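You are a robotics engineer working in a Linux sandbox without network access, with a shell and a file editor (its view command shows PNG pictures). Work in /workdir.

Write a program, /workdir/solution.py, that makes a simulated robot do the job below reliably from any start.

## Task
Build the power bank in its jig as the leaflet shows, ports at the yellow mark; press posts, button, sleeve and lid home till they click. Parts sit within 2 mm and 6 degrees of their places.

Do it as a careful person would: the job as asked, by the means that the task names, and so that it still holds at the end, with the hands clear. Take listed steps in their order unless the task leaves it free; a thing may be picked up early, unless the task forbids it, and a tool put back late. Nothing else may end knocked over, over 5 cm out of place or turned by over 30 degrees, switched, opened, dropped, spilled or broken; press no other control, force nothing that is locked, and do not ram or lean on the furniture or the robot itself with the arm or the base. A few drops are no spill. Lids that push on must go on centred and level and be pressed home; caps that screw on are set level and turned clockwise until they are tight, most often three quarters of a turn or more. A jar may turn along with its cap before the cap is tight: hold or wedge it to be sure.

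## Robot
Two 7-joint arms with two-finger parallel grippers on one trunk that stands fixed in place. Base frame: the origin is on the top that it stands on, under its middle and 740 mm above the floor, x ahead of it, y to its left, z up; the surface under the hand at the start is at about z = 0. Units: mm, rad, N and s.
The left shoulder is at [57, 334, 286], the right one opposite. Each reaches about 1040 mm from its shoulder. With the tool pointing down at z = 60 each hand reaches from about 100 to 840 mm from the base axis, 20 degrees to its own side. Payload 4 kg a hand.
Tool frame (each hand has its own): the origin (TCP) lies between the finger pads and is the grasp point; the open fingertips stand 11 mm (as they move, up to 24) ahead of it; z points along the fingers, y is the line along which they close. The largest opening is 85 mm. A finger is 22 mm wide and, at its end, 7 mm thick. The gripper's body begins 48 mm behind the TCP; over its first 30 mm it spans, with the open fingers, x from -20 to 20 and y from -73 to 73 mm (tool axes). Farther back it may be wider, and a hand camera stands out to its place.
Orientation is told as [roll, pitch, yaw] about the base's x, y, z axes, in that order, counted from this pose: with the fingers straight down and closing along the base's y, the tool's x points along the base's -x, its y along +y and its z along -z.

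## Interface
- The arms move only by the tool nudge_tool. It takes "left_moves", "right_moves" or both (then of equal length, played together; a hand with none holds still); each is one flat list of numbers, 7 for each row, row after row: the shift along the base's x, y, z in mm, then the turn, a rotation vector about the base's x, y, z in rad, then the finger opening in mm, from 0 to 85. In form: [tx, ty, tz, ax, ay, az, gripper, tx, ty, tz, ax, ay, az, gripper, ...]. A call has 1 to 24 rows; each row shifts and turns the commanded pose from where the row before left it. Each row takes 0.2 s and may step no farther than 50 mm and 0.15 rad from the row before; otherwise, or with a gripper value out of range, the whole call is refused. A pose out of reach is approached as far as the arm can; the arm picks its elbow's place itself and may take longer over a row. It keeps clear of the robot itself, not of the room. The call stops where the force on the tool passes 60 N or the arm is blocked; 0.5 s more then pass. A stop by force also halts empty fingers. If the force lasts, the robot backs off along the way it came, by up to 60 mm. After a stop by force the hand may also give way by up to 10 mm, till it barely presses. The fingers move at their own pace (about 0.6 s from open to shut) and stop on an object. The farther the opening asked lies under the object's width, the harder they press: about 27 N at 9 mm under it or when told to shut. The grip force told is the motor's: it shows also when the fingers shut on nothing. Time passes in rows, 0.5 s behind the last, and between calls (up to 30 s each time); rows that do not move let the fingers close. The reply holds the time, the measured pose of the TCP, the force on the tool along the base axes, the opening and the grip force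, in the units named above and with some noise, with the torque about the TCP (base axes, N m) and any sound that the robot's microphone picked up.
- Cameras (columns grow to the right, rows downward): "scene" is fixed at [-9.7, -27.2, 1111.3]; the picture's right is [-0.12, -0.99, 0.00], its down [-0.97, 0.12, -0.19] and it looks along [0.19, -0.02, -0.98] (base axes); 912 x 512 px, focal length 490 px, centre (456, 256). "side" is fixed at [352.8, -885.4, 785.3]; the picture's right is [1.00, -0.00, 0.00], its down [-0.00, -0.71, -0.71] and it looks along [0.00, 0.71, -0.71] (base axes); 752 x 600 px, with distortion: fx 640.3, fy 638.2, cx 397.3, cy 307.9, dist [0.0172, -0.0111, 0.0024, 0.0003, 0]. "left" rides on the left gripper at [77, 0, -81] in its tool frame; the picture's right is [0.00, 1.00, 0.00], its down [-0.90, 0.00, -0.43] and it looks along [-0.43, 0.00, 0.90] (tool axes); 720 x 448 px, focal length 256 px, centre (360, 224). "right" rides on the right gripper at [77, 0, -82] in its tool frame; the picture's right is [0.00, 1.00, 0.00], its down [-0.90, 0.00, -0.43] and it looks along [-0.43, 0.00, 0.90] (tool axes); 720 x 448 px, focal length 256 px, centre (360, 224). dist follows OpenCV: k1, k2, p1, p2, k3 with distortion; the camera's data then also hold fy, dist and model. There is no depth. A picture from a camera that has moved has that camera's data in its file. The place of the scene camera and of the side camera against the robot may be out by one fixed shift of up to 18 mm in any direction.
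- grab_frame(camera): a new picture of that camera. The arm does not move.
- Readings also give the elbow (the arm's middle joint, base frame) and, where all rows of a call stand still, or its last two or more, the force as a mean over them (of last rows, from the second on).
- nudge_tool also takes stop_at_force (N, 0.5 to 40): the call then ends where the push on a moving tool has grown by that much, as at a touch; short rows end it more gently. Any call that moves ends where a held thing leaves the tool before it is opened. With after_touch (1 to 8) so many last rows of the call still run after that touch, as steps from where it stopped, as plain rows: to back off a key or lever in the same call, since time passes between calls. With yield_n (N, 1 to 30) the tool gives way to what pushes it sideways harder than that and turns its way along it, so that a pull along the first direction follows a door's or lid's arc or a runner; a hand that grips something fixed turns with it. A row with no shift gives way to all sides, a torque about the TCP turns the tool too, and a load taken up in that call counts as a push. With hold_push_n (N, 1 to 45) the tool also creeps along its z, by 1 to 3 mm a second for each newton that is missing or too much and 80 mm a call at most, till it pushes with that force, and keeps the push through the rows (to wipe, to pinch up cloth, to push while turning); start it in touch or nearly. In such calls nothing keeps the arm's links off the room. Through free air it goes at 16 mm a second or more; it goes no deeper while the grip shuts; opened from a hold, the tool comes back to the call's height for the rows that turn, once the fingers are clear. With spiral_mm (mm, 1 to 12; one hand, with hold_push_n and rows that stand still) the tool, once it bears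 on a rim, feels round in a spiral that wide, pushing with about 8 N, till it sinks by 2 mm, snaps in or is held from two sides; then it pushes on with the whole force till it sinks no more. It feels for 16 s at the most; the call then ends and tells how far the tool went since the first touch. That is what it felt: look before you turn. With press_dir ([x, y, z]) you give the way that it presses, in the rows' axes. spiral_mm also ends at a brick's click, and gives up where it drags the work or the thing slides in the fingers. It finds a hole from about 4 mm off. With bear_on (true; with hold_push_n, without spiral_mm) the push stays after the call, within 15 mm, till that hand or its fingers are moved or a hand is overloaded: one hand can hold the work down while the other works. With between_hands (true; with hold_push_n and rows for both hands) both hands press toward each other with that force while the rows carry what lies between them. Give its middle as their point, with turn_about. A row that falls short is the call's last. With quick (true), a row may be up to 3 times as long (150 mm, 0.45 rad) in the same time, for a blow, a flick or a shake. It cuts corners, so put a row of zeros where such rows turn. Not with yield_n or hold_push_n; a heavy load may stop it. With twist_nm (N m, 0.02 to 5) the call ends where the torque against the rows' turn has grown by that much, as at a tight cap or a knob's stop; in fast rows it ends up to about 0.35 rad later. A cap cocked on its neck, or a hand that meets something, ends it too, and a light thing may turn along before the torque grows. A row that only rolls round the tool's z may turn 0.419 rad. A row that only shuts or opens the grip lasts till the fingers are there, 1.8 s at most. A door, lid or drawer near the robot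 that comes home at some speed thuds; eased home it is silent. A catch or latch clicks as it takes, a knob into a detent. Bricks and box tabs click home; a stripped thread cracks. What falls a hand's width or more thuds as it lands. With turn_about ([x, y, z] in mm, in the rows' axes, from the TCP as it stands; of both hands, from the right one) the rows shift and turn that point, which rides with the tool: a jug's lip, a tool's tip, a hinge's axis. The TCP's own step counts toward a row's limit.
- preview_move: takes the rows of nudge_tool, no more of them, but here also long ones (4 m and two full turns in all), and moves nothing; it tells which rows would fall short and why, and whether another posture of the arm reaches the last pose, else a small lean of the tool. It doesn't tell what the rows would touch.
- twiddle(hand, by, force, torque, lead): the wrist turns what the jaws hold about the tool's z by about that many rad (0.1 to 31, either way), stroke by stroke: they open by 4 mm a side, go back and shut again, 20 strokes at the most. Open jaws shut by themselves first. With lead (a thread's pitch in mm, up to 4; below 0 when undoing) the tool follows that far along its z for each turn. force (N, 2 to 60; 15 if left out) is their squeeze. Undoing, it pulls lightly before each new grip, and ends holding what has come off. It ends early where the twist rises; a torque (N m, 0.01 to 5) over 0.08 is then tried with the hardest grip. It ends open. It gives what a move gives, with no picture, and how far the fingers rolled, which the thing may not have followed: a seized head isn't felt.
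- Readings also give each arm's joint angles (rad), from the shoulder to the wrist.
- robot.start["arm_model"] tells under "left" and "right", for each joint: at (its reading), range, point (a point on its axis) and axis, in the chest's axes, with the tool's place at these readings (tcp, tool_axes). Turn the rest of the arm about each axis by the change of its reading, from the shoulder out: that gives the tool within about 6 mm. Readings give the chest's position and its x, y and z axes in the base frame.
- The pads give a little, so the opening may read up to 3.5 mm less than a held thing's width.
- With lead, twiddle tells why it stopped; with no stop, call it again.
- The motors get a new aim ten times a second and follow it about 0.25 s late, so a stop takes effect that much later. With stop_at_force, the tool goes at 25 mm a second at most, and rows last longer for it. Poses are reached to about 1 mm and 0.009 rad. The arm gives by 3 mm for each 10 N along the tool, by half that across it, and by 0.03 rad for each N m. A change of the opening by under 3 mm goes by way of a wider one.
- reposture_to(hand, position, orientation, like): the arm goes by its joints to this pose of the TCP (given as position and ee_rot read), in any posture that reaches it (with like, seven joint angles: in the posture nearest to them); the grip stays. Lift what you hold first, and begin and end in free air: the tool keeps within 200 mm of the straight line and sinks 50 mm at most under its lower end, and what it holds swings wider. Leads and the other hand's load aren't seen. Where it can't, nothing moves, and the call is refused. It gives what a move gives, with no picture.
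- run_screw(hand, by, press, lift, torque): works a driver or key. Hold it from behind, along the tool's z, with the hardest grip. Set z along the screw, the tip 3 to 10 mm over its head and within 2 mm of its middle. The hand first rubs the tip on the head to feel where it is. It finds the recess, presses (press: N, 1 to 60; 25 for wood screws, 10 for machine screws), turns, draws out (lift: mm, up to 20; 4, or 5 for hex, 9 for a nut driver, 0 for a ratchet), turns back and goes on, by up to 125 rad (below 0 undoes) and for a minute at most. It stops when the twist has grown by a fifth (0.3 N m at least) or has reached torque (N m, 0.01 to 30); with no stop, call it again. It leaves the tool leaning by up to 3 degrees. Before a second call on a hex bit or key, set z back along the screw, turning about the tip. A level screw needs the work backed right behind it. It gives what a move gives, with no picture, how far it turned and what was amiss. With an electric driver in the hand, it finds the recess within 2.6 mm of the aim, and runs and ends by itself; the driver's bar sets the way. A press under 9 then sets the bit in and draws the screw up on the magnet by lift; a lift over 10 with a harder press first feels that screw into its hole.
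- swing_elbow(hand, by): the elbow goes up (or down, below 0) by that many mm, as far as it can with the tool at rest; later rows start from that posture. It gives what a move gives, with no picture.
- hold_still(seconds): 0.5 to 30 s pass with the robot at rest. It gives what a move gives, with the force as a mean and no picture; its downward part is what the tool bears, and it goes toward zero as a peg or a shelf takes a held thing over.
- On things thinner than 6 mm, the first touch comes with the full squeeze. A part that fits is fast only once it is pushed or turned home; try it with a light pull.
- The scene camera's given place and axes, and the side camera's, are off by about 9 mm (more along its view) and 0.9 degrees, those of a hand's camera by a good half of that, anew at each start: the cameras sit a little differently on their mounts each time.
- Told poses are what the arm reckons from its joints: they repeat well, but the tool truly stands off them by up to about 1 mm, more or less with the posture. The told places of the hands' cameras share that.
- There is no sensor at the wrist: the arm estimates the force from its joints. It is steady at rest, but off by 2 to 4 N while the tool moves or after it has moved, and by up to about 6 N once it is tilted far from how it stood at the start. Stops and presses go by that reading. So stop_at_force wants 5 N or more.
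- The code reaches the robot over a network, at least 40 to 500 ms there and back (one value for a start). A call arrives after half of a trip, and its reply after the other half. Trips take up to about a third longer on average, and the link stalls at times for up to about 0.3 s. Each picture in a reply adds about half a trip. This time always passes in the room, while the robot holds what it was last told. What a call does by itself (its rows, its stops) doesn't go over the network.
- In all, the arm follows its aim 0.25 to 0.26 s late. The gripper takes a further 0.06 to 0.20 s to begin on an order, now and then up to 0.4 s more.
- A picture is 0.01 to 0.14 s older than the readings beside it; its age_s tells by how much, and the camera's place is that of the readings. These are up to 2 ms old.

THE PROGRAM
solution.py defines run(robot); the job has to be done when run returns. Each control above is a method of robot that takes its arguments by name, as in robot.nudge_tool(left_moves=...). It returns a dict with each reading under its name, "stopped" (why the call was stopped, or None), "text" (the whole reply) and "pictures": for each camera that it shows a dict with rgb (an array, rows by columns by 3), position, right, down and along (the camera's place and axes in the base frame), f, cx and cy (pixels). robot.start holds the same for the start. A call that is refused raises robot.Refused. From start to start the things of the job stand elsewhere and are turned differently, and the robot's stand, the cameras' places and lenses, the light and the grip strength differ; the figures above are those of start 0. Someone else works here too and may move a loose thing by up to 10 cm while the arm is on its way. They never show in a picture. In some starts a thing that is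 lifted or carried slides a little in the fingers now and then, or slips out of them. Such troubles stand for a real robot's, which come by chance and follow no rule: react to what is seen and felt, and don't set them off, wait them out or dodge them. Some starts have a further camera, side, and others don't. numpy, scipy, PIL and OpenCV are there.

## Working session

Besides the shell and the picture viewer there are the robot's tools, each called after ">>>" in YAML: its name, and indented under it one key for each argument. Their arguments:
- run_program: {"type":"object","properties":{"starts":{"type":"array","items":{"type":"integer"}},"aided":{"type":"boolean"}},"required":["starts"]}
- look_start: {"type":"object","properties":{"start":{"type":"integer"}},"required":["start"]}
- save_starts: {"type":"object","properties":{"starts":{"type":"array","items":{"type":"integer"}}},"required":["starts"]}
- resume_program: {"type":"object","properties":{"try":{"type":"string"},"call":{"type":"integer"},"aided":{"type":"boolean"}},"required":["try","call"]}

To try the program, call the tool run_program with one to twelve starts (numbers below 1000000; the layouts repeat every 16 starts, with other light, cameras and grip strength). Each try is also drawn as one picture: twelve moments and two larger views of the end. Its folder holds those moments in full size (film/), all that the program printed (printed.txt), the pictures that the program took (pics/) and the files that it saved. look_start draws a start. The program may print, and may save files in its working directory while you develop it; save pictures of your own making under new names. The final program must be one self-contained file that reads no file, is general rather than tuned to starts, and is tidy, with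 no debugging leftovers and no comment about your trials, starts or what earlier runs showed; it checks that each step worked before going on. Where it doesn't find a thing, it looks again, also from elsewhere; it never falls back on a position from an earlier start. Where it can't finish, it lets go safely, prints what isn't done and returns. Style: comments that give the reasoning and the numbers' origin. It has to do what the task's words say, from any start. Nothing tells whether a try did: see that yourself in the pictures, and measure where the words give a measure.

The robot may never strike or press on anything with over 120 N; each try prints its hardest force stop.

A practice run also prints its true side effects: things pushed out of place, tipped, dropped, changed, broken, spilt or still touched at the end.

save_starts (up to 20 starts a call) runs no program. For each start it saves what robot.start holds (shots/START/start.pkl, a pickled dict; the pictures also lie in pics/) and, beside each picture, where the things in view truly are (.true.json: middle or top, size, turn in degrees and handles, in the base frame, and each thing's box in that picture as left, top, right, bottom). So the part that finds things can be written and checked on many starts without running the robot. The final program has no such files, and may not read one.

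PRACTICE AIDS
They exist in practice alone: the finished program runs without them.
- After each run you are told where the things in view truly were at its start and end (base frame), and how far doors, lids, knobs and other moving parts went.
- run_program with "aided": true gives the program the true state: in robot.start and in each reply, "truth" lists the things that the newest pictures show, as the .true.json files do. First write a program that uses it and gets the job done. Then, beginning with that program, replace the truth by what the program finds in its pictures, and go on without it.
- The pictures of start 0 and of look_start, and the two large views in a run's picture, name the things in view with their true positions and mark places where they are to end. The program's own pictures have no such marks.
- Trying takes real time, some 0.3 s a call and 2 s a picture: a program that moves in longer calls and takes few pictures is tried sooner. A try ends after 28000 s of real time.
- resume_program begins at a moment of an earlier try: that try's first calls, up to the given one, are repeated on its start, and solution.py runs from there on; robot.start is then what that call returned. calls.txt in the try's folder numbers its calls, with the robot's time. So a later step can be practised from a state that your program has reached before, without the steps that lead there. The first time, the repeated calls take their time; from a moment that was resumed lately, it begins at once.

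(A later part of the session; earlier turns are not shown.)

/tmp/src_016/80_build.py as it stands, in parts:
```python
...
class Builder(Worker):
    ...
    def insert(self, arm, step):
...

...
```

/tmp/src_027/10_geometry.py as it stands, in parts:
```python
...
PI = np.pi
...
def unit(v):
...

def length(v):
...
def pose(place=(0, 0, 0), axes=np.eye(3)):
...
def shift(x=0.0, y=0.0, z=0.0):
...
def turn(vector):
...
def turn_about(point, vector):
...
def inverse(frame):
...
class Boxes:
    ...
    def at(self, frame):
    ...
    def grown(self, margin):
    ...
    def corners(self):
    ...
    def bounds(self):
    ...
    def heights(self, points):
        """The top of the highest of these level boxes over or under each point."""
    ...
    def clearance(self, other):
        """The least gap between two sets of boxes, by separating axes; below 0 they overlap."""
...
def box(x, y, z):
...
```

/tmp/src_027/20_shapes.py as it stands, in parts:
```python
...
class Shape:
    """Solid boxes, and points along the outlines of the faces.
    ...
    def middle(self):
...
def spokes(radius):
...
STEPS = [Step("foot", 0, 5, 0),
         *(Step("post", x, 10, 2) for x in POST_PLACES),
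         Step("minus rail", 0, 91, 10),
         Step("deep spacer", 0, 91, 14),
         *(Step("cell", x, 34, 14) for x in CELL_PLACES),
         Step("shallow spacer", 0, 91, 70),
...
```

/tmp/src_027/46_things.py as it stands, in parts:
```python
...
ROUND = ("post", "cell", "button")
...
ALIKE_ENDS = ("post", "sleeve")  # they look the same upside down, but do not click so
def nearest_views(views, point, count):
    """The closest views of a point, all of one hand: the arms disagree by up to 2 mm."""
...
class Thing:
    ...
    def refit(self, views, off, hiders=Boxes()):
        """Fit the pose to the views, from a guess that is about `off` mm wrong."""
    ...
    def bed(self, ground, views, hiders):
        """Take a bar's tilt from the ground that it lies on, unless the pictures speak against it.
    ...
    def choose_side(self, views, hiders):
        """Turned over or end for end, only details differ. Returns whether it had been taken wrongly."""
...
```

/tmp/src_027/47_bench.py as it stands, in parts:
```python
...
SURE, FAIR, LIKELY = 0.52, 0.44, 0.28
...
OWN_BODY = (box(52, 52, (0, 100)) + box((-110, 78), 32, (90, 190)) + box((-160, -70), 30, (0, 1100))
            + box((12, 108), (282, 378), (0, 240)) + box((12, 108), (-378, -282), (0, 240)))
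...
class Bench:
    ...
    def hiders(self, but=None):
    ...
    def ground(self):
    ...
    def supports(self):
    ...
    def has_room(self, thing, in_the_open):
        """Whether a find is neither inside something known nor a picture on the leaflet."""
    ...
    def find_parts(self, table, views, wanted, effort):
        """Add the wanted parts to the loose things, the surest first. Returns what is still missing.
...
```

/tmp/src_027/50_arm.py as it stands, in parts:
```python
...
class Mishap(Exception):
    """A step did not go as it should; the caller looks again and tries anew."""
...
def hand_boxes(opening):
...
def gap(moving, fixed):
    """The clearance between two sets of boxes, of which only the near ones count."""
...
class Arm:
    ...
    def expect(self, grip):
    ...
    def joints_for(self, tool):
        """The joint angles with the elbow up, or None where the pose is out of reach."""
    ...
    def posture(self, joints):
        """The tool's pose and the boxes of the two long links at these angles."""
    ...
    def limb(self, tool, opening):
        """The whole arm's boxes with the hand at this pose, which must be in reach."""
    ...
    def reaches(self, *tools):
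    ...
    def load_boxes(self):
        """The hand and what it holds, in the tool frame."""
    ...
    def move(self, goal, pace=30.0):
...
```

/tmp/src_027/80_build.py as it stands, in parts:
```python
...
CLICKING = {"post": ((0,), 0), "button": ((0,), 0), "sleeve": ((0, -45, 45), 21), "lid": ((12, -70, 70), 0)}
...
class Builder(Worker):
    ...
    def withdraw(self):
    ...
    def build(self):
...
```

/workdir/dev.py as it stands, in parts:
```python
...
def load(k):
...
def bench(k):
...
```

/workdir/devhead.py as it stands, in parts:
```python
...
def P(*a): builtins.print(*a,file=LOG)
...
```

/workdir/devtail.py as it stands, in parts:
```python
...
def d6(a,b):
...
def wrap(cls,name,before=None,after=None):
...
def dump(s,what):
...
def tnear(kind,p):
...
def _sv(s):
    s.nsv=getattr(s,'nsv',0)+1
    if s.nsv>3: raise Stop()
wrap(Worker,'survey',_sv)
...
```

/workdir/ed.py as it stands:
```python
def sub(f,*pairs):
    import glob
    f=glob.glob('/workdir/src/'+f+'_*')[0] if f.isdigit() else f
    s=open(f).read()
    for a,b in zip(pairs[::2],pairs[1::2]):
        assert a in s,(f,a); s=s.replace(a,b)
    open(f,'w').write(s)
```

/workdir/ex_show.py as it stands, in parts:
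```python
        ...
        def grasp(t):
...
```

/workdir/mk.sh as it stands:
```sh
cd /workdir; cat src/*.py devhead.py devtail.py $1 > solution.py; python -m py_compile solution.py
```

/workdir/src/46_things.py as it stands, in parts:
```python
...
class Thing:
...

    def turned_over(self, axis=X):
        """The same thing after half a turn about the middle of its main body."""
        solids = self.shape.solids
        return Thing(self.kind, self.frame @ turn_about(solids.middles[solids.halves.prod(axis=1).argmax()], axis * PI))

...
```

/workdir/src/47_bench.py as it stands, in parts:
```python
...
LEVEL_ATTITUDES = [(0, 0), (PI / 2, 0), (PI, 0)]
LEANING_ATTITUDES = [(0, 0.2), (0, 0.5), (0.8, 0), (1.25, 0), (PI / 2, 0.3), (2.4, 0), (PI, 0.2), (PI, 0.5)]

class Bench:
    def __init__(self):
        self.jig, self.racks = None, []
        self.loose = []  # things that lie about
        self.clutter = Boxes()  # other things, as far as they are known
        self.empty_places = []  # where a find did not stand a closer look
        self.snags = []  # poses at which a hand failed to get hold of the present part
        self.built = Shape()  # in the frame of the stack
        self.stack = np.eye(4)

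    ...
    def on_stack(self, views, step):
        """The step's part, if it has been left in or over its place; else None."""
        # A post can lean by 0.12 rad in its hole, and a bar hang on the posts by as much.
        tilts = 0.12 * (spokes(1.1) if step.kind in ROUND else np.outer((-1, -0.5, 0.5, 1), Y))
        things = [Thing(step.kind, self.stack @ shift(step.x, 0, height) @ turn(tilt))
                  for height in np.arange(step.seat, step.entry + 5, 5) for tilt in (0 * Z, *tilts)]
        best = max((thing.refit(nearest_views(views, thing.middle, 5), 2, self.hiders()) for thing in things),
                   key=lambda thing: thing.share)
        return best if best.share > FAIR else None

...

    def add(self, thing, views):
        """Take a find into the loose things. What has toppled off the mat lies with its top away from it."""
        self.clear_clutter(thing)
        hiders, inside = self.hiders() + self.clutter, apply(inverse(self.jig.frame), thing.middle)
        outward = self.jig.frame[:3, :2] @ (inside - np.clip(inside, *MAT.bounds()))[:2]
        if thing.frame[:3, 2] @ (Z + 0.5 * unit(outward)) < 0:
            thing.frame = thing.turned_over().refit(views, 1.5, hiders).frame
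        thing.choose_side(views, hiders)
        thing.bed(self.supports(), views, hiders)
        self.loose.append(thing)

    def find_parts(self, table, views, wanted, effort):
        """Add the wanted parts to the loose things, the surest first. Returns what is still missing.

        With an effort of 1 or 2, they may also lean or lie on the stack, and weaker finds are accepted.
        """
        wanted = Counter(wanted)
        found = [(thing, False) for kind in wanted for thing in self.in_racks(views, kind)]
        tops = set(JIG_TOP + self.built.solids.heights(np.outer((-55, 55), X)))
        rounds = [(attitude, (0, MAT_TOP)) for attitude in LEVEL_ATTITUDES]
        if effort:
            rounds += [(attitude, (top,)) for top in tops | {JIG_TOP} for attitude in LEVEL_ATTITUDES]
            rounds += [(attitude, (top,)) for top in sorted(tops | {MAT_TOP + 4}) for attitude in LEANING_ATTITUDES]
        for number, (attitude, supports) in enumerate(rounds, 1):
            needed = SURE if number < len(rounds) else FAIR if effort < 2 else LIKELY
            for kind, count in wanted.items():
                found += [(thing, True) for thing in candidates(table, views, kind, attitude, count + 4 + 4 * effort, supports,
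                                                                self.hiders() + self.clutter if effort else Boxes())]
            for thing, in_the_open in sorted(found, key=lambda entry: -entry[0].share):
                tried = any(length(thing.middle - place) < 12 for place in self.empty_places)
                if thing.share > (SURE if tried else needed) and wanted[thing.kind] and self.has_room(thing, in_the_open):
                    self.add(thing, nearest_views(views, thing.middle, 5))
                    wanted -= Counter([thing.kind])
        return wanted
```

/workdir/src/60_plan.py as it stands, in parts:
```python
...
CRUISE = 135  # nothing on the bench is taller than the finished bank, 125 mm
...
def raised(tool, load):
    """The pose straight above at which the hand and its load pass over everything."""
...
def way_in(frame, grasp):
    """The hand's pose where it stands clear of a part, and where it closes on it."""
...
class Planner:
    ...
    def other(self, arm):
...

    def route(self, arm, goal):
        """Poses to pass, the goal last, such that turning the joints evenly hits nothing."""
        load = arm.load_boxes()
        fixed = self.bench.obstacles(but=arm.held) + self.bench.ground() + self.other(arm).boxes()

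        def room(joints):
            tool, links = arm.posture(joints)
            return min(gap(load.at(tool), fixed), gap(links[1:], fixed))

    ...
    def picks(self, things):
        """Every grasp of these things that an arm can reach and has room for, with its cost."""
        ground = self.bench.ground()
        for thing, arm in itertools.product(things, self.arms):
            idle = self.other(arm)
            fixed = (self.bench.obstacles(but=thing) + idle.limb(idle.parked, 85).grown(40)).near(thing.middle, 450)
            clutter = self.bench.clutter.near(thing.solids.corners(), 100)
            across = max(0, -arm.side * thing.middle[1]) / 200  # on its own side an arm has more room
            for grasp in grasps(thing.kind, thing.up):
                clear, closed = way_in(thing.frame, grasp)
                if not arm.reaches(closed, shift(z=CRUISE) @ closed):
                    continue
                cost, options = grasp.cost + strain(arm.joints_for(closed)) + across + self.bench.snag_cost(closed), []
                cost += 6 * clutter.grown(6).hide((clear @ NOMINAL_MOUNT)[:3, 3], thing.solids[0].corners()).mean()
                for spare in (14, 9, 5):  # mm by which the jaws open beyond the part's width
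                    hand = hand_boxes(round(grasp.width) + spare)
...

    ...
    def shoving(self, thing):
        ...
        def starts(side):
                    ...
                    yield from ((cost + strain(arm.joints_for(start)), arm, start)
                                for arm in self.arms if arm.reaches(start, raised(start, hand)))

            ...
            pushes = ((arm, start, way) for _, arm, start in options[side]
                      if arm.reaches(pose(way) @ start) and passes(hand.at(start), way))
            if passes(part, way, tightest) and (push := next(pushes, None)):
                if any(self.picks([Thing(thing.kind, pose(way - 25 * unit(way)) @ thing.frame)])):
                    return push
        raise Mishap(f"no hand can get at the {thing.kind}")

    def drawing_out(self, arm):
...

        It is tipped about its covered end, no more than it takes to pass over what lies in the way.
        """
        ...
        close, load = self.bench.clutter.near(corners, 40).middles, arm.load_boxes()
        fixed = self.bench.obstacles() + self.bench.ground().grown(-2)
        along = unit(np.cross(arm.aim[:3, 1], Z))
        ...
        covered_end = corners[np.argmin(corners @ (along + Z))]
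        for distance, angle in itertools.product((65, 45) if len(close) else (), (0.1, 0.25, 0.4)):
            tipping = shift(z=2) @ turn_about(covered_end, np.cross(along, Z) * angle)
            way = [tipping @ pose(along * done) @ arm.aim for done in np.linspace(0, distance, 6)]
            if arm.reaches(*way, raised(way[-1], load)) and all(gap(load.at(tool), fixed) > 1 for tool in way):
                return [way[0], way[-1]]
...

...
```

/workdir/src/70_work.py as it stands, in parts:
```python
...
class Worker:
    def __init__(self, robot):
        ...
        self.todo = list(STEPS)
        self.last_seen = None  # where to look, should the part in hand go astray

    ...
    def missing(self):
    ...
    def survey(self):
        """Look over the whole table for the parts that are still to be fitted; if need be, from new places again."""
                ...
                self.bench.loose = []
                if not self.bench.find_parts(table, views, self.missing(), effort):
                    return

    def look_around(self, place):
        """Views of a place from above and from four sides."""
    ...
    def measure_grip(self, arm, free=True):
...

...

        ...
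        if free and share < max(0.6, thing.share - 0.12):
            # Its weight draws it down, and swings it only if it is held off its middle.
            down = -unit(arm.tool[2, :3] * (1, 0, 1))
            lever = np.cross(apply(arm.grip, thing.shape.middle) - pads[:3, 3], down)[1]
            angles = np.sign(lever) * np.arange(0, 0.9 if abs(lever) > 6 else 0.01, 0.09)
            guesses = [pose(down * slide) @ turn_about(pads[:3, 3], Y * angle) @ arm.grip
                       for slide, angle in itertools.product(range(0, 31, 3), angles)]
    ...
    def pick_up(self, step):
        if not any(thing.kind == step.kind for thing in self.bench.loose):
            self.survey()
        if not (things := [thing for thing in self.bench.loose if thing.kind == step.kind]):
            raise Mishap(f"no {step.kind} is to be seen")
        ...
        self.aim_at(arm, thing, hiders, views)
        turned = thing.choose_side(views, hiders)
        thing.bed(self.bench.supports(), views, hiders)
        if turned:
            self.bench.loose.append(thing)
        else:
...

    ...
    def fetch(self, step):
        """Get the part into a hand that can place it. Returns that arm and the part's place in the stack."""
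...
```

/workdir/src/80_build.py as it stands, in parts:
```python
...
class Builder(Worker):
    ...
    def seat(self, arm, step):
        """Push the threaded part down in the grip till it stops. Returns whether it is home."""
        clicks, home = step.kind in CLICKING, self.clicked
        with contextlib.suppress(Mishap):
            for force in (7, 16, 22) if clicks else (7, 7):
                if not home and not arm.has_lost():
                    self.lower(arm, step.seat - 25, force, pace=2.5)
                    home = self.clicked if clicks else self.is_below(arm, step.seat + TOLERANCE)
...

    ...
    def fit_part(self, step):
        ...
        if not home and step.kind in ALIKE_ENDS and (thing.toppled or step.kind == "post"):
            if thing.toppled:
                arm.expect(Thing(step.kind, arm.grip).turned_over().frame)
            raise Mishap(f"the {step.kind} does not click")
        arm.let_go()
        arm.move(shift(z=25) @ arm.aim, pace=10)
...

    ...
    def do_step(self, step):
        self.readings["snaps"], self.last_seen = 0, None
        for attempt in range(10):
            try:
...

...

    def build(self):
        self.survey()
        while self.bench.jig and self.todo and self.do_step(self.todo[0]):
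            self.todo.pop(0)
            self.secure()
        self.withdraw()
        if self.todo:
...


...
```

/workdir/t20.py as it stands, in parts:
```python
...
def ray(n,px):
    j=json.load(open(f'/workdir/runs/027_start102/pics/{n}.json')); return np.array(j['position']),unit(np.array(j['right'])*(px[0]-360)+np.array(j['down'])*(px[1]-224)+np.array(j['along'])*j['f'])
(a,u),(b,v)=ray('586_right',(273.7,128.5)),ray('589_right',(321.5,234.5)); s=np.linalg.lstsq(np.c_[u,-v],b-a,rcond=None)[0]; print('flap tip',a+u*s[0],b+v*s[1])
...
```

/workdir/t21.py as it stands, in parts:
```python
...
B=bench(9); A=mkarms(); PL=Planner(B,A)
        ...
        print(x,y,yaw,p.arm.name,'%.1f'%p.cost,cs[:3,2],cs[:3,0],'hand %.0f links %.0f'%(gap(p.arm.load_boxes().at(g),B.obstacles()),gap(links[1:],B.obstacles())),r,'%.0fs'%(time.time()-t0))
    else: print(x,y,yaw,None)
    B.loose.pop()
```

```bash
cd /workdir; cat > /tmp/e.py <<'E'
import sys; sys.path.insert(0,'/workdir')
from ed import sub
sub('60','''self.bench.ground().grown(-2)''','''self.bench.ground().grown(-4)''',
'''        for distance, angle in itertools.product((65, 45) if len(close) else (), (0.1, 0.25, 0.4)):
            tipping = shift(z=2) @''','''        for lift, distance, angle in itertools.product((2, 8, 14, 25) if len(close) else (), (65, 45), (0.1, 0.25, 0.4)):
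            tipping = shift(z=lift) @''','''all(gap(load.at(tool), fixed) > 1 for tool in way)''','''all(gap(load.at(tool), fixed) > 2 for tool in way)''',
'''It is tipped about its covered end, no more than it takes to pass over what lies in the way.''',
'''To pass over what lies in the way it is tipped about its covered end, which stays as low as it can.''',
'''    def route(self, arm, goal):''','''    def can_work(self, arm, tool):
        """Whether the arm reaches this pose and the air above it, with its forearm clear of the robot."""
        idle = self.other(arm)
        if not arm.reaches(tool, shift(z=CRUISE) @ tool):
            return False
        forearm = arm.posture(arm.joints_for(tool))[1][1:]
        return forearm.bounds()[0, 0] > 130 or forearm.clearance(OWN_BODY + idle.limb(idle.parked, 85)[:1]) > 10

    def route(self, arm, goal):''',
'''                if not arm.reaches(closed, shift(z=CRUISE) @ closed):''','''                if not self.can_work(arm, closed):''',
'''for arm in self.arms if arm.reaches(start, raised(start, hand)))''','''for arm in self.arms if self.can_work(arm, start))''',
'''if arm.reaches(pose(way) @ start) and passes''','''if self.can_work(arm, pose(way) @ start) and passes''',
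'''                if any(self.picks([Thing(thing.kind, pose(way - 25 * unit(way)) @ thing.frame)])):
''','''                lying = pose(way - 25 * unit(way)) @ sole  # level, even if it leans now
                lying[2, 3] = self.bench.supports().heights(box(*size / 2).at(lying).corners()).max()
                if any(self.picks([Thing(thing.kind, lying @ inverse(rest))])):
''')
sub('46','''    def turned_over(self, axis=X):''','''    def reconsider(self, views, hiders):
        """Try what looks much the same from afar: a bar moved on by some holes, the stubby button on another face.

        Returns whether the pose had been taken wrongly.
        """
        rivals = [self.frame @ shift(x) for x in (-44, -22, 22, 44) if self.kind not in ROUND]
        if self.kind == "button":
            rivals = [pose(self.middle) @ turn(tip) @ pose(-self.shape.middle) for tip in (0 * X, *spokes(1.6) * PI / 2)]
        best = max((Thing(self.kind, frame).refit(views, 2, hiders) for frame in rivals),
                   key=lambda thing: thing.share, default=self)
        if wrong := best.share > self.share + 0.12:
            self.frame, self.share = best.frame, best.share
        return wrong

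    def turned_over(self, axis=X):''')
sub('47','''(1.25, 0), (PI / 2, 0.3), (2.4, 0),''','''(1.25, 0), (PI / 2, 0.3), (2, 0), (2.4, 0),''',
'''return best if best.share > FAIR else None''','''return best if best.share > SURE else None''',
'''        self.built = Shape()  # in the frame of the stack
''','''        self.first_views, self.first_places = [], []  # the table as it was before anything was touched
        self.built = Shape()  # in the frame of the stack
''',
'''    def add(self, thing, views):''','''    def is_mirage(self, thing):
        """Whether a find shows about as well in the first pictures, when that part was known to be elsewhere."""
        if any(kind == thing.kind and length(place - thing.middle) < 40 for kind, place in self.first_places):
            return False
        views = nearest_views(self.first_views, thing.middle, 5)
        return Thing(thing.kind, thing.frame).refit(views, 1, self.hiders()).share > thing.share - 0.12

    def add(self, thing, views):''',
'''        outward = self.jig''','''        thing.reconsider(views, hiders)
        outward = self.jig''',
'''                if thing.share > (SURE if tried else needed) and wanted[thing.kind] and self.has_room(thing, in_the_open):
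''','''                if (thing.share > (SURE if tried else needed) and wanted[thing.kind]
                        and self.has_room(thing, in_the_open) and not self.is_mirage(thing)):
''')
sub('70','''                if not self.bench.find_parts(table, views, self.missing(), effort):
                    return
''','''                if not self.bench.find_parts(table, views, self.missing(), effort):
                    break
        return views
''','''        turned = thing.choose_side(views, hiders)
        thing.bed(self.bench.supports(), views, hiders)
        if turned:
''','''        mistaken = thing.reconsider(views, hiders) | thing.choose_side(views, hiders)
        thing.bed(self.bench.supports(), views, hiders)
        if mistaken:
''','''            angles = np.sign(lever) * np.arange(0, 0.9 if abs(lever) > 6 else 0.01, 0.09)
''','''            angles = np.copysign(0.09, lever) * np.arange(-1, 10 if abs(lever) > 6 else 2)
''','''and swings it only if it is held off its middle''','''and swings it far only if it is held off its middle''',
'''        if not any(thing.kind == step.kind for thing in self.bench.loose):
            self.survey()
''','''        if self.surveys_left and not any(thing.kind == step.kind for thing in self.bench.loose):
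            self.surveys_left -= 1
            self.survey()
''','''        self.last_seen = None  # where''','''        self.surveys_left = 0  # for the present step
        self.last_seen = None  # where''')
sub('80','''        self.readings["snaps"], self.last_seen = 0, None
''','''        self.readings["snaps"], self.last_seen, self.surveys_left = 0, None, 3
''','''    def build(self):
        self.survey()
''','''    def build(self):
        views = self.survey()
        self.bench.first_places = [(thing.kind, thing.middle) for thing in self.bench.loose]
        if not self.missing() and min(thing.share for thing in self.bench.loose) > FAIR:
            self.bench.first_views = views
''','''        clicks, home = step.kind in CLICKING, self.clicked
        with contextlib.suppress(Mishap):
            for force in (7, 16, 22) if clicks else (7, 7):
''','''        clicks, home = step.kind in CLICKING, self.clicked
        unsure = step.kind in ALIKE_ENDS and arm.held.toppled  # it may be upside down, and must not be forced
        with contextlib.suppress(Mishap):
            for force in (7, 14) if unsure else (7, 16, 22) if clicks else (7, 7):
''','''            if thing.toppled:
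                arm.expect(Thing(step.kind, arm.grip).turned_over().frame)
            raise Mishap(f"the {step.kind} does not click")
''','''            bottom = (arm.tool @ arm.grip)[:3, 3]
            if thing.toppled:
                arm.expect(Thing(step.kind, arm.grip).turned_over().frame)
            if step.kind == "post":  # drawn straight up it jams and lifts the foot; leaning inward frees it
                lean = -0.12 * np.sign(step.x) * self.bench.stack[:3, 1]
                arm.move(shift(z=12) @ turn_about(bottom, lean) @ arm.aim, pace=2)
            raise Mishap(f"the {step.kind} does not click")
''')
E
python /tmp/e.py; python t20.py | grep -v '^[0-9]' | grep -v '^     '; cat runs/026_start70/log.txt | cut -c1-170
sed -i 's/    else: print(x,y,yaw,None)/    else:\n        B.loose.pop()\n        try: r=PL.shoving(c); print(x,y,yaw,"shove",r[0].name,r[2],int(time.time()-t0))\n        except Mishap: print(x,y,yaw,None,int(time.time()-t0))\n        continue/' t21.py; python t21.py
```

```text
flap tip [315.64 410.86  11.98] [315.4  410.84  11.87]
   right 10.749039590507067 32.0 tip [292.51 392.58   3.07] z [ 0.01  0.23 -0.97] x [-0.03 -0.97 -0.23]
   [array([ 0.08,  3.09, 31.52, -0.1 ,  0.  ,  0.  ]), array([ -1.61, -61.56,  38.01,  -0.1 ,   0.  ,   0.  ])]
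   left 8.078663008077173 32.0 tip [307.29 406.78   7.68] z [-0.05  0.67 -0.74] x [ 0.05 -0.74 -0.67]
   [array([-0.63,  9.32, 18.8 , -0.25, -0.02, -0.  ]), array([  3.64, -53.51,  34.88,  -0.25,  -0.02,  -0.  ])]
   left 6.363801234392033 32.0 tip [320.98 393.83   4.57] z [ 0.01  0.24 -0.97] x [-0.02 -0.97 -0.24]
   [array([ 0.21,  8.8 , 17.71, -0.25,  0.01,  0.  ]), array([ -1.28, -54.16,  33.79,  -0.25,   0.01,   0.  ])]
   left 14.909411427025857 32.0 tip [353.88 392.1    2.65] z [-0.01  0.25 -0.97] x [ 0.04 -0.97 -0.25]
   [array([-0.64, 15.44, 26.18, -0.4 , -0.02, -0.  ]), array([  1.84, -44.38,  51.49,  -0.4 ,  -0.02,  -0.  ])]
   left 28.4893339668007 23.0 tip [123.17 421.53  13.56] z [-0.   -0.47 -0.88] x [ 0.    0.88 -0.47]
   []
start [0. 0. 0.] [-0.5 -0.3  1.9] ([380.0, 1.0, 27.0], 0) ([380.0, -76.0, 68.0], 175)
('lean', 0) [ 0.2 -0.1 12.7] [-1.1  0.2 -0.9] ([380.0, 0.0, 34.0], 5) ([380.0, -76.0, 81.0], 174)
('   rock', -0.06) [ 0.6  4.7 12.9] [-0.4 -0.7 -1. ] ([380.0, 0.0, 27.0], 0) ([381.0, -74.0, 81.0], 178)
     in [ 0.4 -1.5 -0.1] [-0.9 -1.2  1.2] ([380.0, 1.0, 27.0], 0) ([380.0, -77.0, 68.0], 173)
('lean', 0) [-0.6  1.6 13. ] [ 0.5 -1.2 -1.5] ([380.0, 1.0, 34.0], 5) ([379.0, -75.0, 81.0], 175)
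('   rock', -0.06) [-0.1  6.1 13. ] [-0.8  1.4  0.2] ([380.0, 1.0, 27.0], 0) ([380.0, -72.0, 81.0], 178)
     in [-0.2  0.4  0. ] [-1.2 -0.5  1.1] ([380.0, 1.0, 27.0], 0) ([380.0, -76.0, 68.0], 175)
('lean', 0.05) [ 0.2 -3.2 11.8] [-2.   1.9 -3. ] ([380.0, 0.0, 33.0], 4) ([380.0, -78.0, 81.0], 173)
('   rock', -0.06) [-0.2  2.  12.3] [-0.4 -0.7 -0.3] ([380.0, 0.0, 27.0], 0) ([380.0, -75.0, 81.0], 176)
     in [-0.4 -0.6 -0.3] [-0.4 -0.4  1.6] ([380.0, 1.0, 27.0], 0) ([379.0, -77.0, 68.0], 174)
('lean', -0.05) [ 0.4  5.2 13.4] [-0.5  1.6 -1.1] ([380.0, 1.0, 27.0], 0) ([380.0, -73.0, 82.0], 178)
     in [ 0.5 -0.4 -0.3] [-0.9 -0.4  1.5] ([380.0, 1.0, 27.0], 0) ([380.0, -76.0, 68.0], 174)
('lean', 0.09) [-0.1 -4.7 11.5] [-2.   1.7 -3.3] ([380.0, 1.0, 33.0], 4) ([380.0, -78.0, 80.0], 171)
('   rock', -0.06) [-0.6 -1.1 12.3] [0.9 0.2 0.1] ([380.0, 0.0, 27.0], 0) ([380.0, -75.0, 82.0], 174)
     in [-0.6 -0.1 -0.5] [-1.4 -0.2  2.8] ([380.0, 1.0, 27.0], 0) ([379.0, -76.0, 68.0], 174)
('lean', -0.09) [ 0.4  9.5 12.7] [-0.5 -0.3 -1.1] ([380.0, 1.0, 27.0], 0) ([380.0, -71.0, 81.0], 179)
     in [ 0.6  0.4 -0.6] [-1.7  0.   1.5] ([380.0, 1.0, 27.0], 0) ([380.0, -76.0, 68.0], 174)
('lean', 0.05) [ 0.  -2.5 12.5] [-2.5  2.6 -0.3] ([380.0, 1.0, 27.0], 0) ([380.0, -77.0, 81.0], 173)
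     in [-0.3 -0.5 -0.8] [-1.5  0.   1.6] ([380.0, 1.0, 27.0], 0) ([380.0, -76.0, 68.0], 174)
('lean', 0) [-0.2  2.  12.4] [-0.7  3.1 -1.3] ([380.0, 1.0, 34.0], 5) ([380.0, -74.0, 81.0], 176)
('   rock', -0.06) [ 0.1  7.1 12.6] [-0.2  2.1 -1. ] ([380.0, 0.0, 27.0], 0) ([379.0, -72.0, 82.0], 179)
     in [ 0.   0.5 -0.6] [1.2 0.2 1.8] ([380.0, 1.0, 27.0], 0) ([380.0, -76.0, 68.0], 175)
end t=929 real=165 cpu=1
13 81 -11 shove right [99.42 10.78  0.  ] 3
13 81 169 shove right [99.42 10.78  0.  ] 3
70 0 90 shove right [ 50.02 162.48   0.  ] 3
65 40 120 None 2
-30 120 0 right 9.5 [-0.71  0.   -0.71] [ 0.71 -0.   -0.71] hand 42 links 1000 2 1s
-20 200 60 right 4.2 [ 0.  0. -1.] [-0.5  -0.87 -0.  ] hand 40 links -16 no free way for the right hand 1s
60 260 0 None 1
125 330 90 shove right [14.71 47.79  0.  ] 1
30 -75 5 shove left [ 48.87 -10.56   0.  ] 2
```

```bash
cd /workdir; cat > /tmp/e.py <<'E'
import sys; sys.path.insert(0,'/workdir')
from ed import sub
sub('70','''        self.bench.snags.append(closed)
        if arm.feel''','''        if arm.feel''',
'''        above = raised(way_in(thing.frame, grasp)[0], hand_boxes(0))
''','''        self.bench.snags.append(thing.frame @ grasp.tool)
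        above = raised(way_in(thing.frame, grasp)[0], hand_boxes(0))
''','''        if mistaken:
            self.bench.loose.append(thing)
''','''        if mistaken:
            self.bench.snags.pop()
            self.bench.loose.append(thing)
''','''        options = [raised(tool @ shift(y=y), hand_boxes(0)) for y in (45, -45, 0)]
        return max(options, key=lambda option: (arm.reaches(option), min(gap(arm.load_boxes().at(option), fixed), 15)))
''','''        options = filter(arm.reaches, (raised(tool @ shift(y=y), hand_boxes(0)) for y in (45, -45, 0)))
        return max(options, key=lambda option: min(gap(arm.limb(option, round(arm.width))[1:], fixed), 15), default=tool)
''')
E
python /tmp/e.py; python t21.py | sed -n 5,6p; cat > x1.py <<'E'
def main(B):
    B.survey(); c=max([t for t in B.bench.loose if t.kind=='cell'],key=lambda t:t.middle[1]); SPY.tag='cell'; dump(B,'step')
    _p=Planner.pick; Planner.pick=lambda s,st,th:_p(s,st,[t for t in th if t is c] or th)
    try: B.fetch(STEPS[10])
    except Mishap as m: P(m)
    B.withdraw()
E
sh mk.sh x1.py
```

```text
-30 120 0 right 9.5 [-0.71  0.   -0.71] [ 0.71 -0.   -0.71] hand 42 links 1000 2 1s
-20 200 60 right 4.2 [ 0.  0. -1.] [-0.5  -0.87 -0.  ] hand 35 links 35 2 1s
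```

>>> run_program:
  starts: [102,105,70,111]
  aided: true

```text
start 102: the program ran to its end; ended at 328 s after 135 calls; force stops 0; side effects: none; picture: runs/028_start102/film.png
truly, at the start (base frame, mm): case foot middle [206.0, 202.0, 10.0], turned -1.0 degrees; minus rail middle [357.0, 222.0, 17.0], turned -90.0 degrees; deep cell spacer middle [423.0, 222.0, 18.0], turned -90.0 degrees; shallow cell spacer middle [548.0, 321.0, 11.0], turned 66.0 degrees; plus rail middle [291.0, -222.0, 17.0], turned -90.0 degrees; charging board middle [481.0, -430.0, 6.0], turned 160.0 degrees; round cell middle [191.0, 281.0, 34.0], turned -92.0 degrees; round cell middle [211.0, 66.0, 34.0], turned -155.0 degrees; round cell middle [293.0, 424.0, 9.0], turned 178.0 degrees; round cell middle [159.0, -269.0, 9.0], turned 70.0 degrees; round cell middle [221.0, -314.0, 9.0], turned -91.0 degrees; round cell middle [486.0, -300.0, 42.0], turned 40.0 degrees; brass post middle [465.0, 352.0, 53.0], turned -90.0 degrees; brass post middle [465.0, -352.0, 53.0], turned -90.0 degrees; push button middle [474.0, 105.0, 13.0], turned 31.0 degrees; case sleeve middle [301.0, -37.0, 52.0], turned -85.0 degrees
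truly, at the end (base frame, mm): case foot middle [206.0, 202.0, 10.0], turned -1.0 degrees; minus rail middle [357.0, 222.0, 17.0], turned -90.0 degrees; deep cell spacer middle [423.0, 222.0, 18.0], turned -90.0 degrees; shallow cell spacer middle [548.0, 321.0, 11.0], turned 66.0 degrees; plus rail middle [291.0, -222.0, 17.0], turned -90.0 degrees; charging board middle [481.0, -430.0, 6.0], turned 160.0 degrees; round cell middle [191.0, 281.0, 34.0], turned -92.0 degrees; round cell middle [211.0, 66.0, 34.0], turned -155.0 degrees; round cell middle [292.0, 423.0, 9.0], turned 174.0 degrees; round cell middle [159.0, -269.0, 9.0], turned 70.0 degrees; round cell middle [221.0, -314.0, 9.0], turned -91.0 degrees; round cell middle [486.0, -300.0, 42.0], turned 40.0 degrees; brass post middle [465.0, 352.0, 53.0], turned -90.0 degrees; brass post middle [465.0, -352.0, 53.0], turned -90.0 degrees; push button middle [474.0, 105.0, 13.0], turned 31.0 degrees; case sleeve middle [301.0, -37.0, 52.0], turned -85.0 degrees

start 105: the program ran to its end; ended at 248 s after 110 calls; force stops 0; side effects: none; picture: runs/028_start105/film.png
truly, at the start (base frame, mm): case foot middle [638.0, 319.0, 5.0], turned -66.0 degrees; minus rail middle [357.0, 222.0, 17.0], turned -90.0 degrees; deep cell spacer middle [466.0, 57.0, 18.0], turned 85.0 degrees; shallow cell spacer middle [177.0, 207.0, 6.0], turned 94.0 degrees; plus rail middle [291.0, -222.0, 17.0], turned -90.0 degrees; charging board middle [234.0, -24.0, 12.0], turned -126.0 degrees; round cell middle [496.0, 301.0, 42.0], turned -114.0 degrees; round cell middle [299.0, 152.0, 42.0], turned -135.0 degrees; round cell middle [306.0, 432.0, 10.0], turned -178.0 degrees; round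 cell middle [589.0, -331.0, 34.0], turned 125.0 degrees; round cell middle [385.0, -445.0, 34.0], turned -13.0 degrees; round cell middle [209.0, -154.0, 34.0], turned -149.0 degrees; brass post middle [465.0, 352.0, 53.0], turned -90.0 degrees; brass post middle [465.0, -352.0, 53.0], turned -90.0 degrees; push button middle [488.0, -104.0, 13.0], turned -178.0 degrees; case sleeve middle [489.0, -222.0, 52.0], turned -90.0 degrees
truly, at the end (base frame, mm): case foot middle [638.0, 319.0, 5.0], turned -66.0 degrees; minus rail middle [357.0, 222.0, 17.0], turned -90.0 degrees; deep cell spacer middle [466.0, 57.0, 18.0], turned 85.0 degrees; shallow cell spacer middle [177.0, 207.0, 6.0], turned 94.0 degrees; plus rail middle [291.0, -222.0, 17.0], turned -90.0 degrees; charging board middle [234.0, -24.0, 12.0], turned -126.0 degrees; round cell middle [496.0, 301.0, 42.0], turned -114.0 degrees; round cell middle [299.0, 152.0, 42.0], turned -135.0 degrees; round cell middle [345.0, -139.0, 42.0], turned 5.0 degrees; round cell middle [589.0, -331.0, 34.0], turned 125.0 degrees; round cell middle [385.0, -445.0, 34.0], turned -13.0 degrees; round cell middle [209.0, -154.0, 34.0], turned -149.0 degrees; brass post middle [465.0, 352.0, 53.0], turned -90.0 degrees; brass post middle [465.0, -352.0, 53.0], turned -90.0 degrees; push button middle [488.0, -104.0, 13.0], turned -178.0 degrees; case sleeve middle [489.0, -222.0, 52.0], turned -90.0 degrees

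start 70: the program ran to its end; ended at 433 s after 154 calls; force stops 0; side effects: none; picture: runs/028_start70/film.png
truly, at the start (base frame, mm): case foot middle [206.0, 202.0, 10.0], turned -1.0 degrees; minus rail middle [357.0, 222.0, 17.0], turned -90.0 degrees; deep cell spacer middle [423.0, 222.0, 18.0], turned -90.0 degrees; shallow cell spacer middle [548.0, 321.0, 11.0], turned 66.0 degrees; plus rail middle [291.0, -222.0, 17.0], turned -90.0 degrees; charging board middle [481.0, -430.0, 6.0], turned 160.0 degrees; round cell middle [191.0, 281.0, 34.0], turned -92.0 degrees; round cell middle [211.0, 66.0, 34.0], turned -155.0 degrees; round cell middle [293.0, 424.0, 9.0], turned 178.0 degrees; round cell middle [159.0, -269.0, 9.0], turned 70.0 degrees; round cell middle [221.0, -314.0, 9.0], turned -91.0 degrees; round cell middle [486.0, -300.0, 42.0], turned 40.0 degrees; brass post middle [465.0, 352.0, 53.0], turned -90.0 degrees; brass post middle [465.0, -352.0, 53.0], turned -90.0 degrees; push button middle [474.0, 105.0, 13.0], turned 31.0 degrees; case sleeve middle [301.0, -37.0, 52.0], turned -85.0 degrees
truly, at the end (base frame, mm): case foot middle [206.0, 202.0, 10.0], turned -1.0 degrees; minus rail middle [357.0, 222.0, 17.0], turned -90.0 degrees; deep cell spacer middle [423.0, 222.0, 18.0], turned -90.0 degrees; shallow cell spacer middle [548.0, 321.0, 11.0], turned 66.0 degrees; plus rail middle [291.0, -222.0, 17.0], turned -90.0 degrees; charging board middle [481.0, -430.0, 6.0], turned 160.0 degrees; round cell middle [191.0, 281.0, 34.0], turned -92.0 degrees; round cell middle [211.0, 66.0, 34.0], turned -155.0 degrees; round cell middle [484.0, 180.0, 42.0], turned -31.0 degrees; round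 cell middle [159.0, -269.0, 9.0], turned 70.0 degrees; round cell middle [221.0, -314.0, 9.0], turned -91.0 degrees; round cell middle [486.0, -300.0, 42.0], turned 40.0 degrees; brass post middle [465.0, 352.0, 53.0], turned -90.0 degrees; brass post middle [465.0, -352.0, 53.0], turned -90.0 degrees; push button middle [474.0, 105.0, 13.0], turned 31.0 degrees; case sleeve middle [301.0, -37.0, 52.0], turned -85.0 degrees

start 111: the program ran to its end; ended at 229 s after 111 calls; force stops 0; side effects: none; picture: runs/028_start111/film.png
truly, at the start (base frame, mm): case foot middle [251.0, 76.0, 13.0], turned 33.0 degrees; minus rail middle [357.0, 222.0, 17.0], turned -90.0 degrees; deep cell spacer middle [423.0, 222.0, 18.0], turned -90.0 degrees; shallow cell spacer middle [489.0, 222.0, 14.0], turned -90.0 degrees; plus rail middle [291.0, -222.0, 17.0], turned -90.0 degrees; charging board middle [401.0, -232.0, 18.0], turned 37.0 degrees; round cell middle [221.0, 278.0, 34.0], turned 52.0 degrees; round cell middle [242.0, 339.0, 34.0], turned -38.0 degrees; round cell middle [353.0, 422.0, 9.0], turned 2.0 degrees; round cell middle [195.0, -398.0, 34.0], turned 142.0 degrees; round cell middle [233.0, -190.0, 34.0], turned 101.0 degrees; round cell middle [624.0, -348.0, 34.0], turned -168.0 degrees; brass post middle [465.0, 352.0, 53.0], turned -90.0 degrees; brass post middle [465.0, -352.0, 53.0], turned -90.0 degrees; push button middle [549.0, 309.0, 5.0], turned -121.0 degrees; case sleeve middle [244.0, -71.0, 51.0], turned -148.0 degrees
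truly, at the end (base frame, mm): case foot middle [250.0, 76.0, 13.0], turned 33.0 degrees; minus rail middle [357.0, 222.0, 17.0], turned -90.0 degrees; deep cell spacer middle [423.0, 222.0, 18.0], turned -90.0 degrees; shallow cell spacer middle [489.0, 222.0, 14.0], turned -90.0 degrees; plus rail middle [291.0, -222.0, 17.0], turned -90.0 degrees; charging board middle [401.0, -232.0, 18.0], turned 37.0 degrees; round cell middle [221.0, 278.0, 34.0], turned 52.0 degrees; round cell middle [242.0, 339.0, 34.0], turned -38.0 degrees; round cell middle [344.0, -140.0, 42.0], turned 121.0 degrees; round cell middle [195.0, -398.0, 34.0], turned 142.0 degrees; round cell middle [233.0, -190.0, 34.0], turned 101.0 degrees; round cell middle [624.0, -348.0, 34.0], turned -168.0 degrees; brass post middle [465.0, 352.0, 53.0], turned -90.0 degrees; brass post middle [465.0, -352.0, 53.0], turned -90.0 degrees; push button middle [549.0, 309.0, 5.0], turned -121.0 degrees; case sleeve middle [244.0, -71.0, 51.0], turned -148.0 degrees
```

```bash
cd /workdir; for d in runs/028*; do echo "## $d"; cut -c1-200 $d/log.txt; done
```

```text
## runs/028_start102
  search 67s, effort 0, missing {'cell': 1}
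survey 17 of 17 [380.89  -0.3   22.  ] pics 52 []
 pick right [292 424  10] c17.8 g2.7 o14 q0.70
  aim #52 [1.3 0.8 -1.9|22 0 6] q0.66 truth 293 424 z-26-0 y178 t90
  aim #53 [0.3 -0.9 1.9|-35 0 3] q0.59 truth 293 424 z-26-0 y178 t90
  side cell [-19   0] up 0.0 
  draw out [-1.0 -61.7 38.1|-99 1 0]
   !stop nudge_tool stopped in row 3 (right hand): the held thing left the tool; the commanded pose is now the measured one
the right hand did not get there (stopped in row 3 (right hand): the held thing left the tool; the commanded pose is now the measured one)
 SET DOWN call 126
end t=328 real=491 cpu=165
## runs/028_start105
survey 17 of 17 [379.67  -0.12  22.01] pics 26 []
 pick left [306 431   8] c8.1 g2.7 o14 q0.57
  aim #26 [-0.5 1.0 -2.0|37 1 -16] q0.68 truth 306 432 z-22--3 y-178 t89
  aim #27 [-0.2 -0.6 1.7|-2 0 3] q0.63 truth 306 432 z-22--3 y-178 t89
  side cell [-30   0] up 0.0 
  draw out [2.4 -54.5 34.0|-249 -10 0]
  grip #28 [0.0 -0.3 -0.1|11 -2 0] q0.81 w18.4  [ 0.2 -0.3 -0.1]
 handover [239 170 231] [-0.48 -0.79 -0.38] call 73
  sweep left [239 170 231]
  grip #29 [-0.1 0.0 -0.1|0 2 0] q0.78 w18.0  [-0.3  0.1 -0.1]
  aim #30 [-0.3 -0.6 0.3|4 5 6] q0.80 truth 246 131 z191-241 y4 t68
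  aim #31 [0.3 -0.4 -0.3|-8 -6 -3] q0.78 truth 246 131 z191-241 y4 t68
  side cell [ 0 52] up 0.4 
  grip #32 [-0.2 0.9 0.3|-6 1 0] q0.72 w18.0  [-0.1  0.3 -0.5]
 SET DOWN call 101
end t=248 real=380 cpu=87
## runs/028_start111
survey 17 of 17 [381.79  -0.03  22.  ] pics 26 []
 pick left [352 421   9] c15.6 g2.7 o5 q0.67
  aim #26 [0.3 0.9 -1.9|19 0 2] q0.74 truth 353 422 z-25--1 y2 t90
  aim #27 [-0.2 -0.8 1.8|-16 0 -5] q0.69 truth 353 422 z-25--1 y2 t90
  side cell [-13   0] up 0.0 
  draw out [1.3 -42.9 50.9|-399 -12 0]
  grip #28 [-0.1 -0.8 -0.1|6 0 0] q0.70 w17.9  [-0.6  0.1  0.5]
 handover [241 171 232] [-0.48 -0.79 -0.38] call 74
  sweep left [241 171 232]
  grip #29 [0.0 0.2 -0.2|2 -1 0] q0.67 w17.9  [-0.3 -0.4 -0.5]
  aim #30 [1.6 -0.1 -0.7|-7 -7 -5] q0.66 truth 245 129 z191-240 y66 t67
  aim #31 [0.4 -0.6 -0.4|-7 -5 -2] q0.76 truth 245 129 z191-240 y66 t67
  side cell [ 0 51] up 0.4 
  grip #32 [-0.3 -0.2 0.1|2 -1 0] q0.75 w17.9  [ 1.  -0.9 -1. ]
 SET DOWN call 103
end t=228 real=362 cpu=89
## runs/028_start70
  search 67s, effort 0, missing {'cell': 1}
survey 17 of 17 [380.14  -1.5   21.99] pics 52 []
 pick right [294 424   6] c20.5 g2.7 o14 q0.70
  aim #52 [-0.5 0.9 -1.6|21 0 8] q0.69 truth 293 424 z-26-0 y178 t90
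  aim #53 [0.3 -1.4 3.0|-41 0 12] q0.59 truth 293 424 z-26-0 y178 t90
  side cell [-28   0] up -0.0 
  draw out [-0.9 -61.6 38.0|-99 1 0]
  grip #54 [0.0 -0.2 -0.9|0 -6 0] q0.78 w17.9  [1.1 0.  0.7]
 handover [ 324 -172  240] [-0.23  0.5  -0.83] call 129
  grip #55 [0.1 0.1 0.1|-1 0 0] q0.79 w17.9  [ 1.5 -0.2  0.7]
  aim #56 [1.2 0.8 0.5|7 -1 -2] q0.80 truth 329 -133 z194-229 y164 t77
  aim #57 [-0.2 -1.5 0.2|-8 3 -7] q0.79 truth 329 -133 z194-229 y164 t77
  side cell [ 0 66] up 0.2 
  grip #58 [0.0 -0.2 -0.2|-4 6 0] q0.76 w17.9  [-1.5 -0.4  1.5]
 SET DOWN call 146
end t=432 real=557 cpu=168
```

```bash
cd /workdir; sed -i 's/if s.nsv>3: raise Stop()/if s.nsv>2: raise Stop()/' devtail.py; cat >> devtail.py <<'E'
wrap(Thing,'reconsider',lambda s,*a:(s.frame,s.share),lambda s,c,r,*a:r and P('  RECONSIDERED',s.kind,d6(c[0],s.frame),'%.2f>%.2f'%(c[1],s.share)))
wrap(Bench,'is_mirage',None,lambda s,c,r,t:r and P('  mirage',t.kind,t.middle.astype(int),'q%.2f'%t.share,tnear(t.kind,t.middle)))
E
sh mk.sh drops2.py; (python t9.py 0 2 4 6 8 10 12 14 | grep -v clutter > /tmp/o1.txt &  python t9.py 3 7 11 15 | grep -v clutter > /tmp/o2.txt; wait); cat /tmp/o1.txt /tmp/o2.txt | cut -c1-250
```

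```text
Still running in the background as job /tmp/bash_jobs.1000/fbc9360fcd0c (pid 8590).
```

```bash
cat /tmp/bash_jobs.1000/fbc9360fcd0c/std*
```

```text
0 12+101+0s 261 {} {} butt 78(9,), cell 69(9,), cell 63(9,), cell 61(9,), cell 58(9,), cell 69(0,)(ly -1.0 -0.0 [0])
2 10+74+0s 72 {} {} butt 78(9,), cell 72(9,), cell 69(9,), cell 66(9,), cell 66(9,), cell 61(9,), cell 55(9,), deep 53(-23,)
4 10+71+0s 142 {} {} butt 76(9,), cell 64(9,), cell 61(9,), cell 61(9,), cell 59(9,), cell 58(9,), cell 57(9,)
6 10+67+4s 108 {'cell': 1} {} butt 84(9,), cell 68(9,), cell 60(9,), cell 57(9,), cell 69(0,)(ly -1.0 0.0 [0]), cell 67(0,)(ly -0.9 0.4 [0]), cell 60(0,)(ly 0.0 1.0 [0])
8 8+55+0s 114 {} {} cell 69(9,), cell 64(9,), cell 62(9,), cell 58(9,), cell 58(9,), butt 82(9,)
10 8+59+0s 145 {} {} butt 81(9,), cell 70(9,), cell 69(9,), cell 66(9,), cell 65(9,), cell 63(9,), cell 58(9,)
12 10+88+0s 118 {} {} butt 78(9,), cell 65(9,), cell 55(9,), cell 52(9,), cell 52(9,), cell 51(9,), post 48, boar 48
14 9+62+0s 104 {} {} butt 80(9,), cell 59(9,), cell 58(9,), cell 57(9,), cell 57(9,), cell 51(9,), cell 51(9,)
3 11+76+0s 111 {} {} butt 74(9,), cell 72(9,), cell 71(9,), cell 67(9,), cell 64(9,), cell 57(9,), cell 53(9,)
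7 11+74+0s 83 {} {} butt 82(9,), cell 66(9,), cell 64(9,), cell 64(9,), cell 64(9,), cell 77(0,)(ly 1.0 -0.1 [0]), cell 64(0,)(ly 0.0 1.0 [0])
11 10+74+0s 66 {} {} butt 83(9,), cell 73(9,), cell 69(9,), cell 67(9,), cell 63(9,), cell 54(9,), cell 49(9,)
15 11+71+0s 129 {} {} butt 78(9,), cell 67(9,), cell 60(9,), cell 59(9,), cell 56(9,), cell 61(0,)(ly -0.0 1.0 [0]), cell 51(9,)
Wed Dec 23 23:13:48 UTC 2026
```

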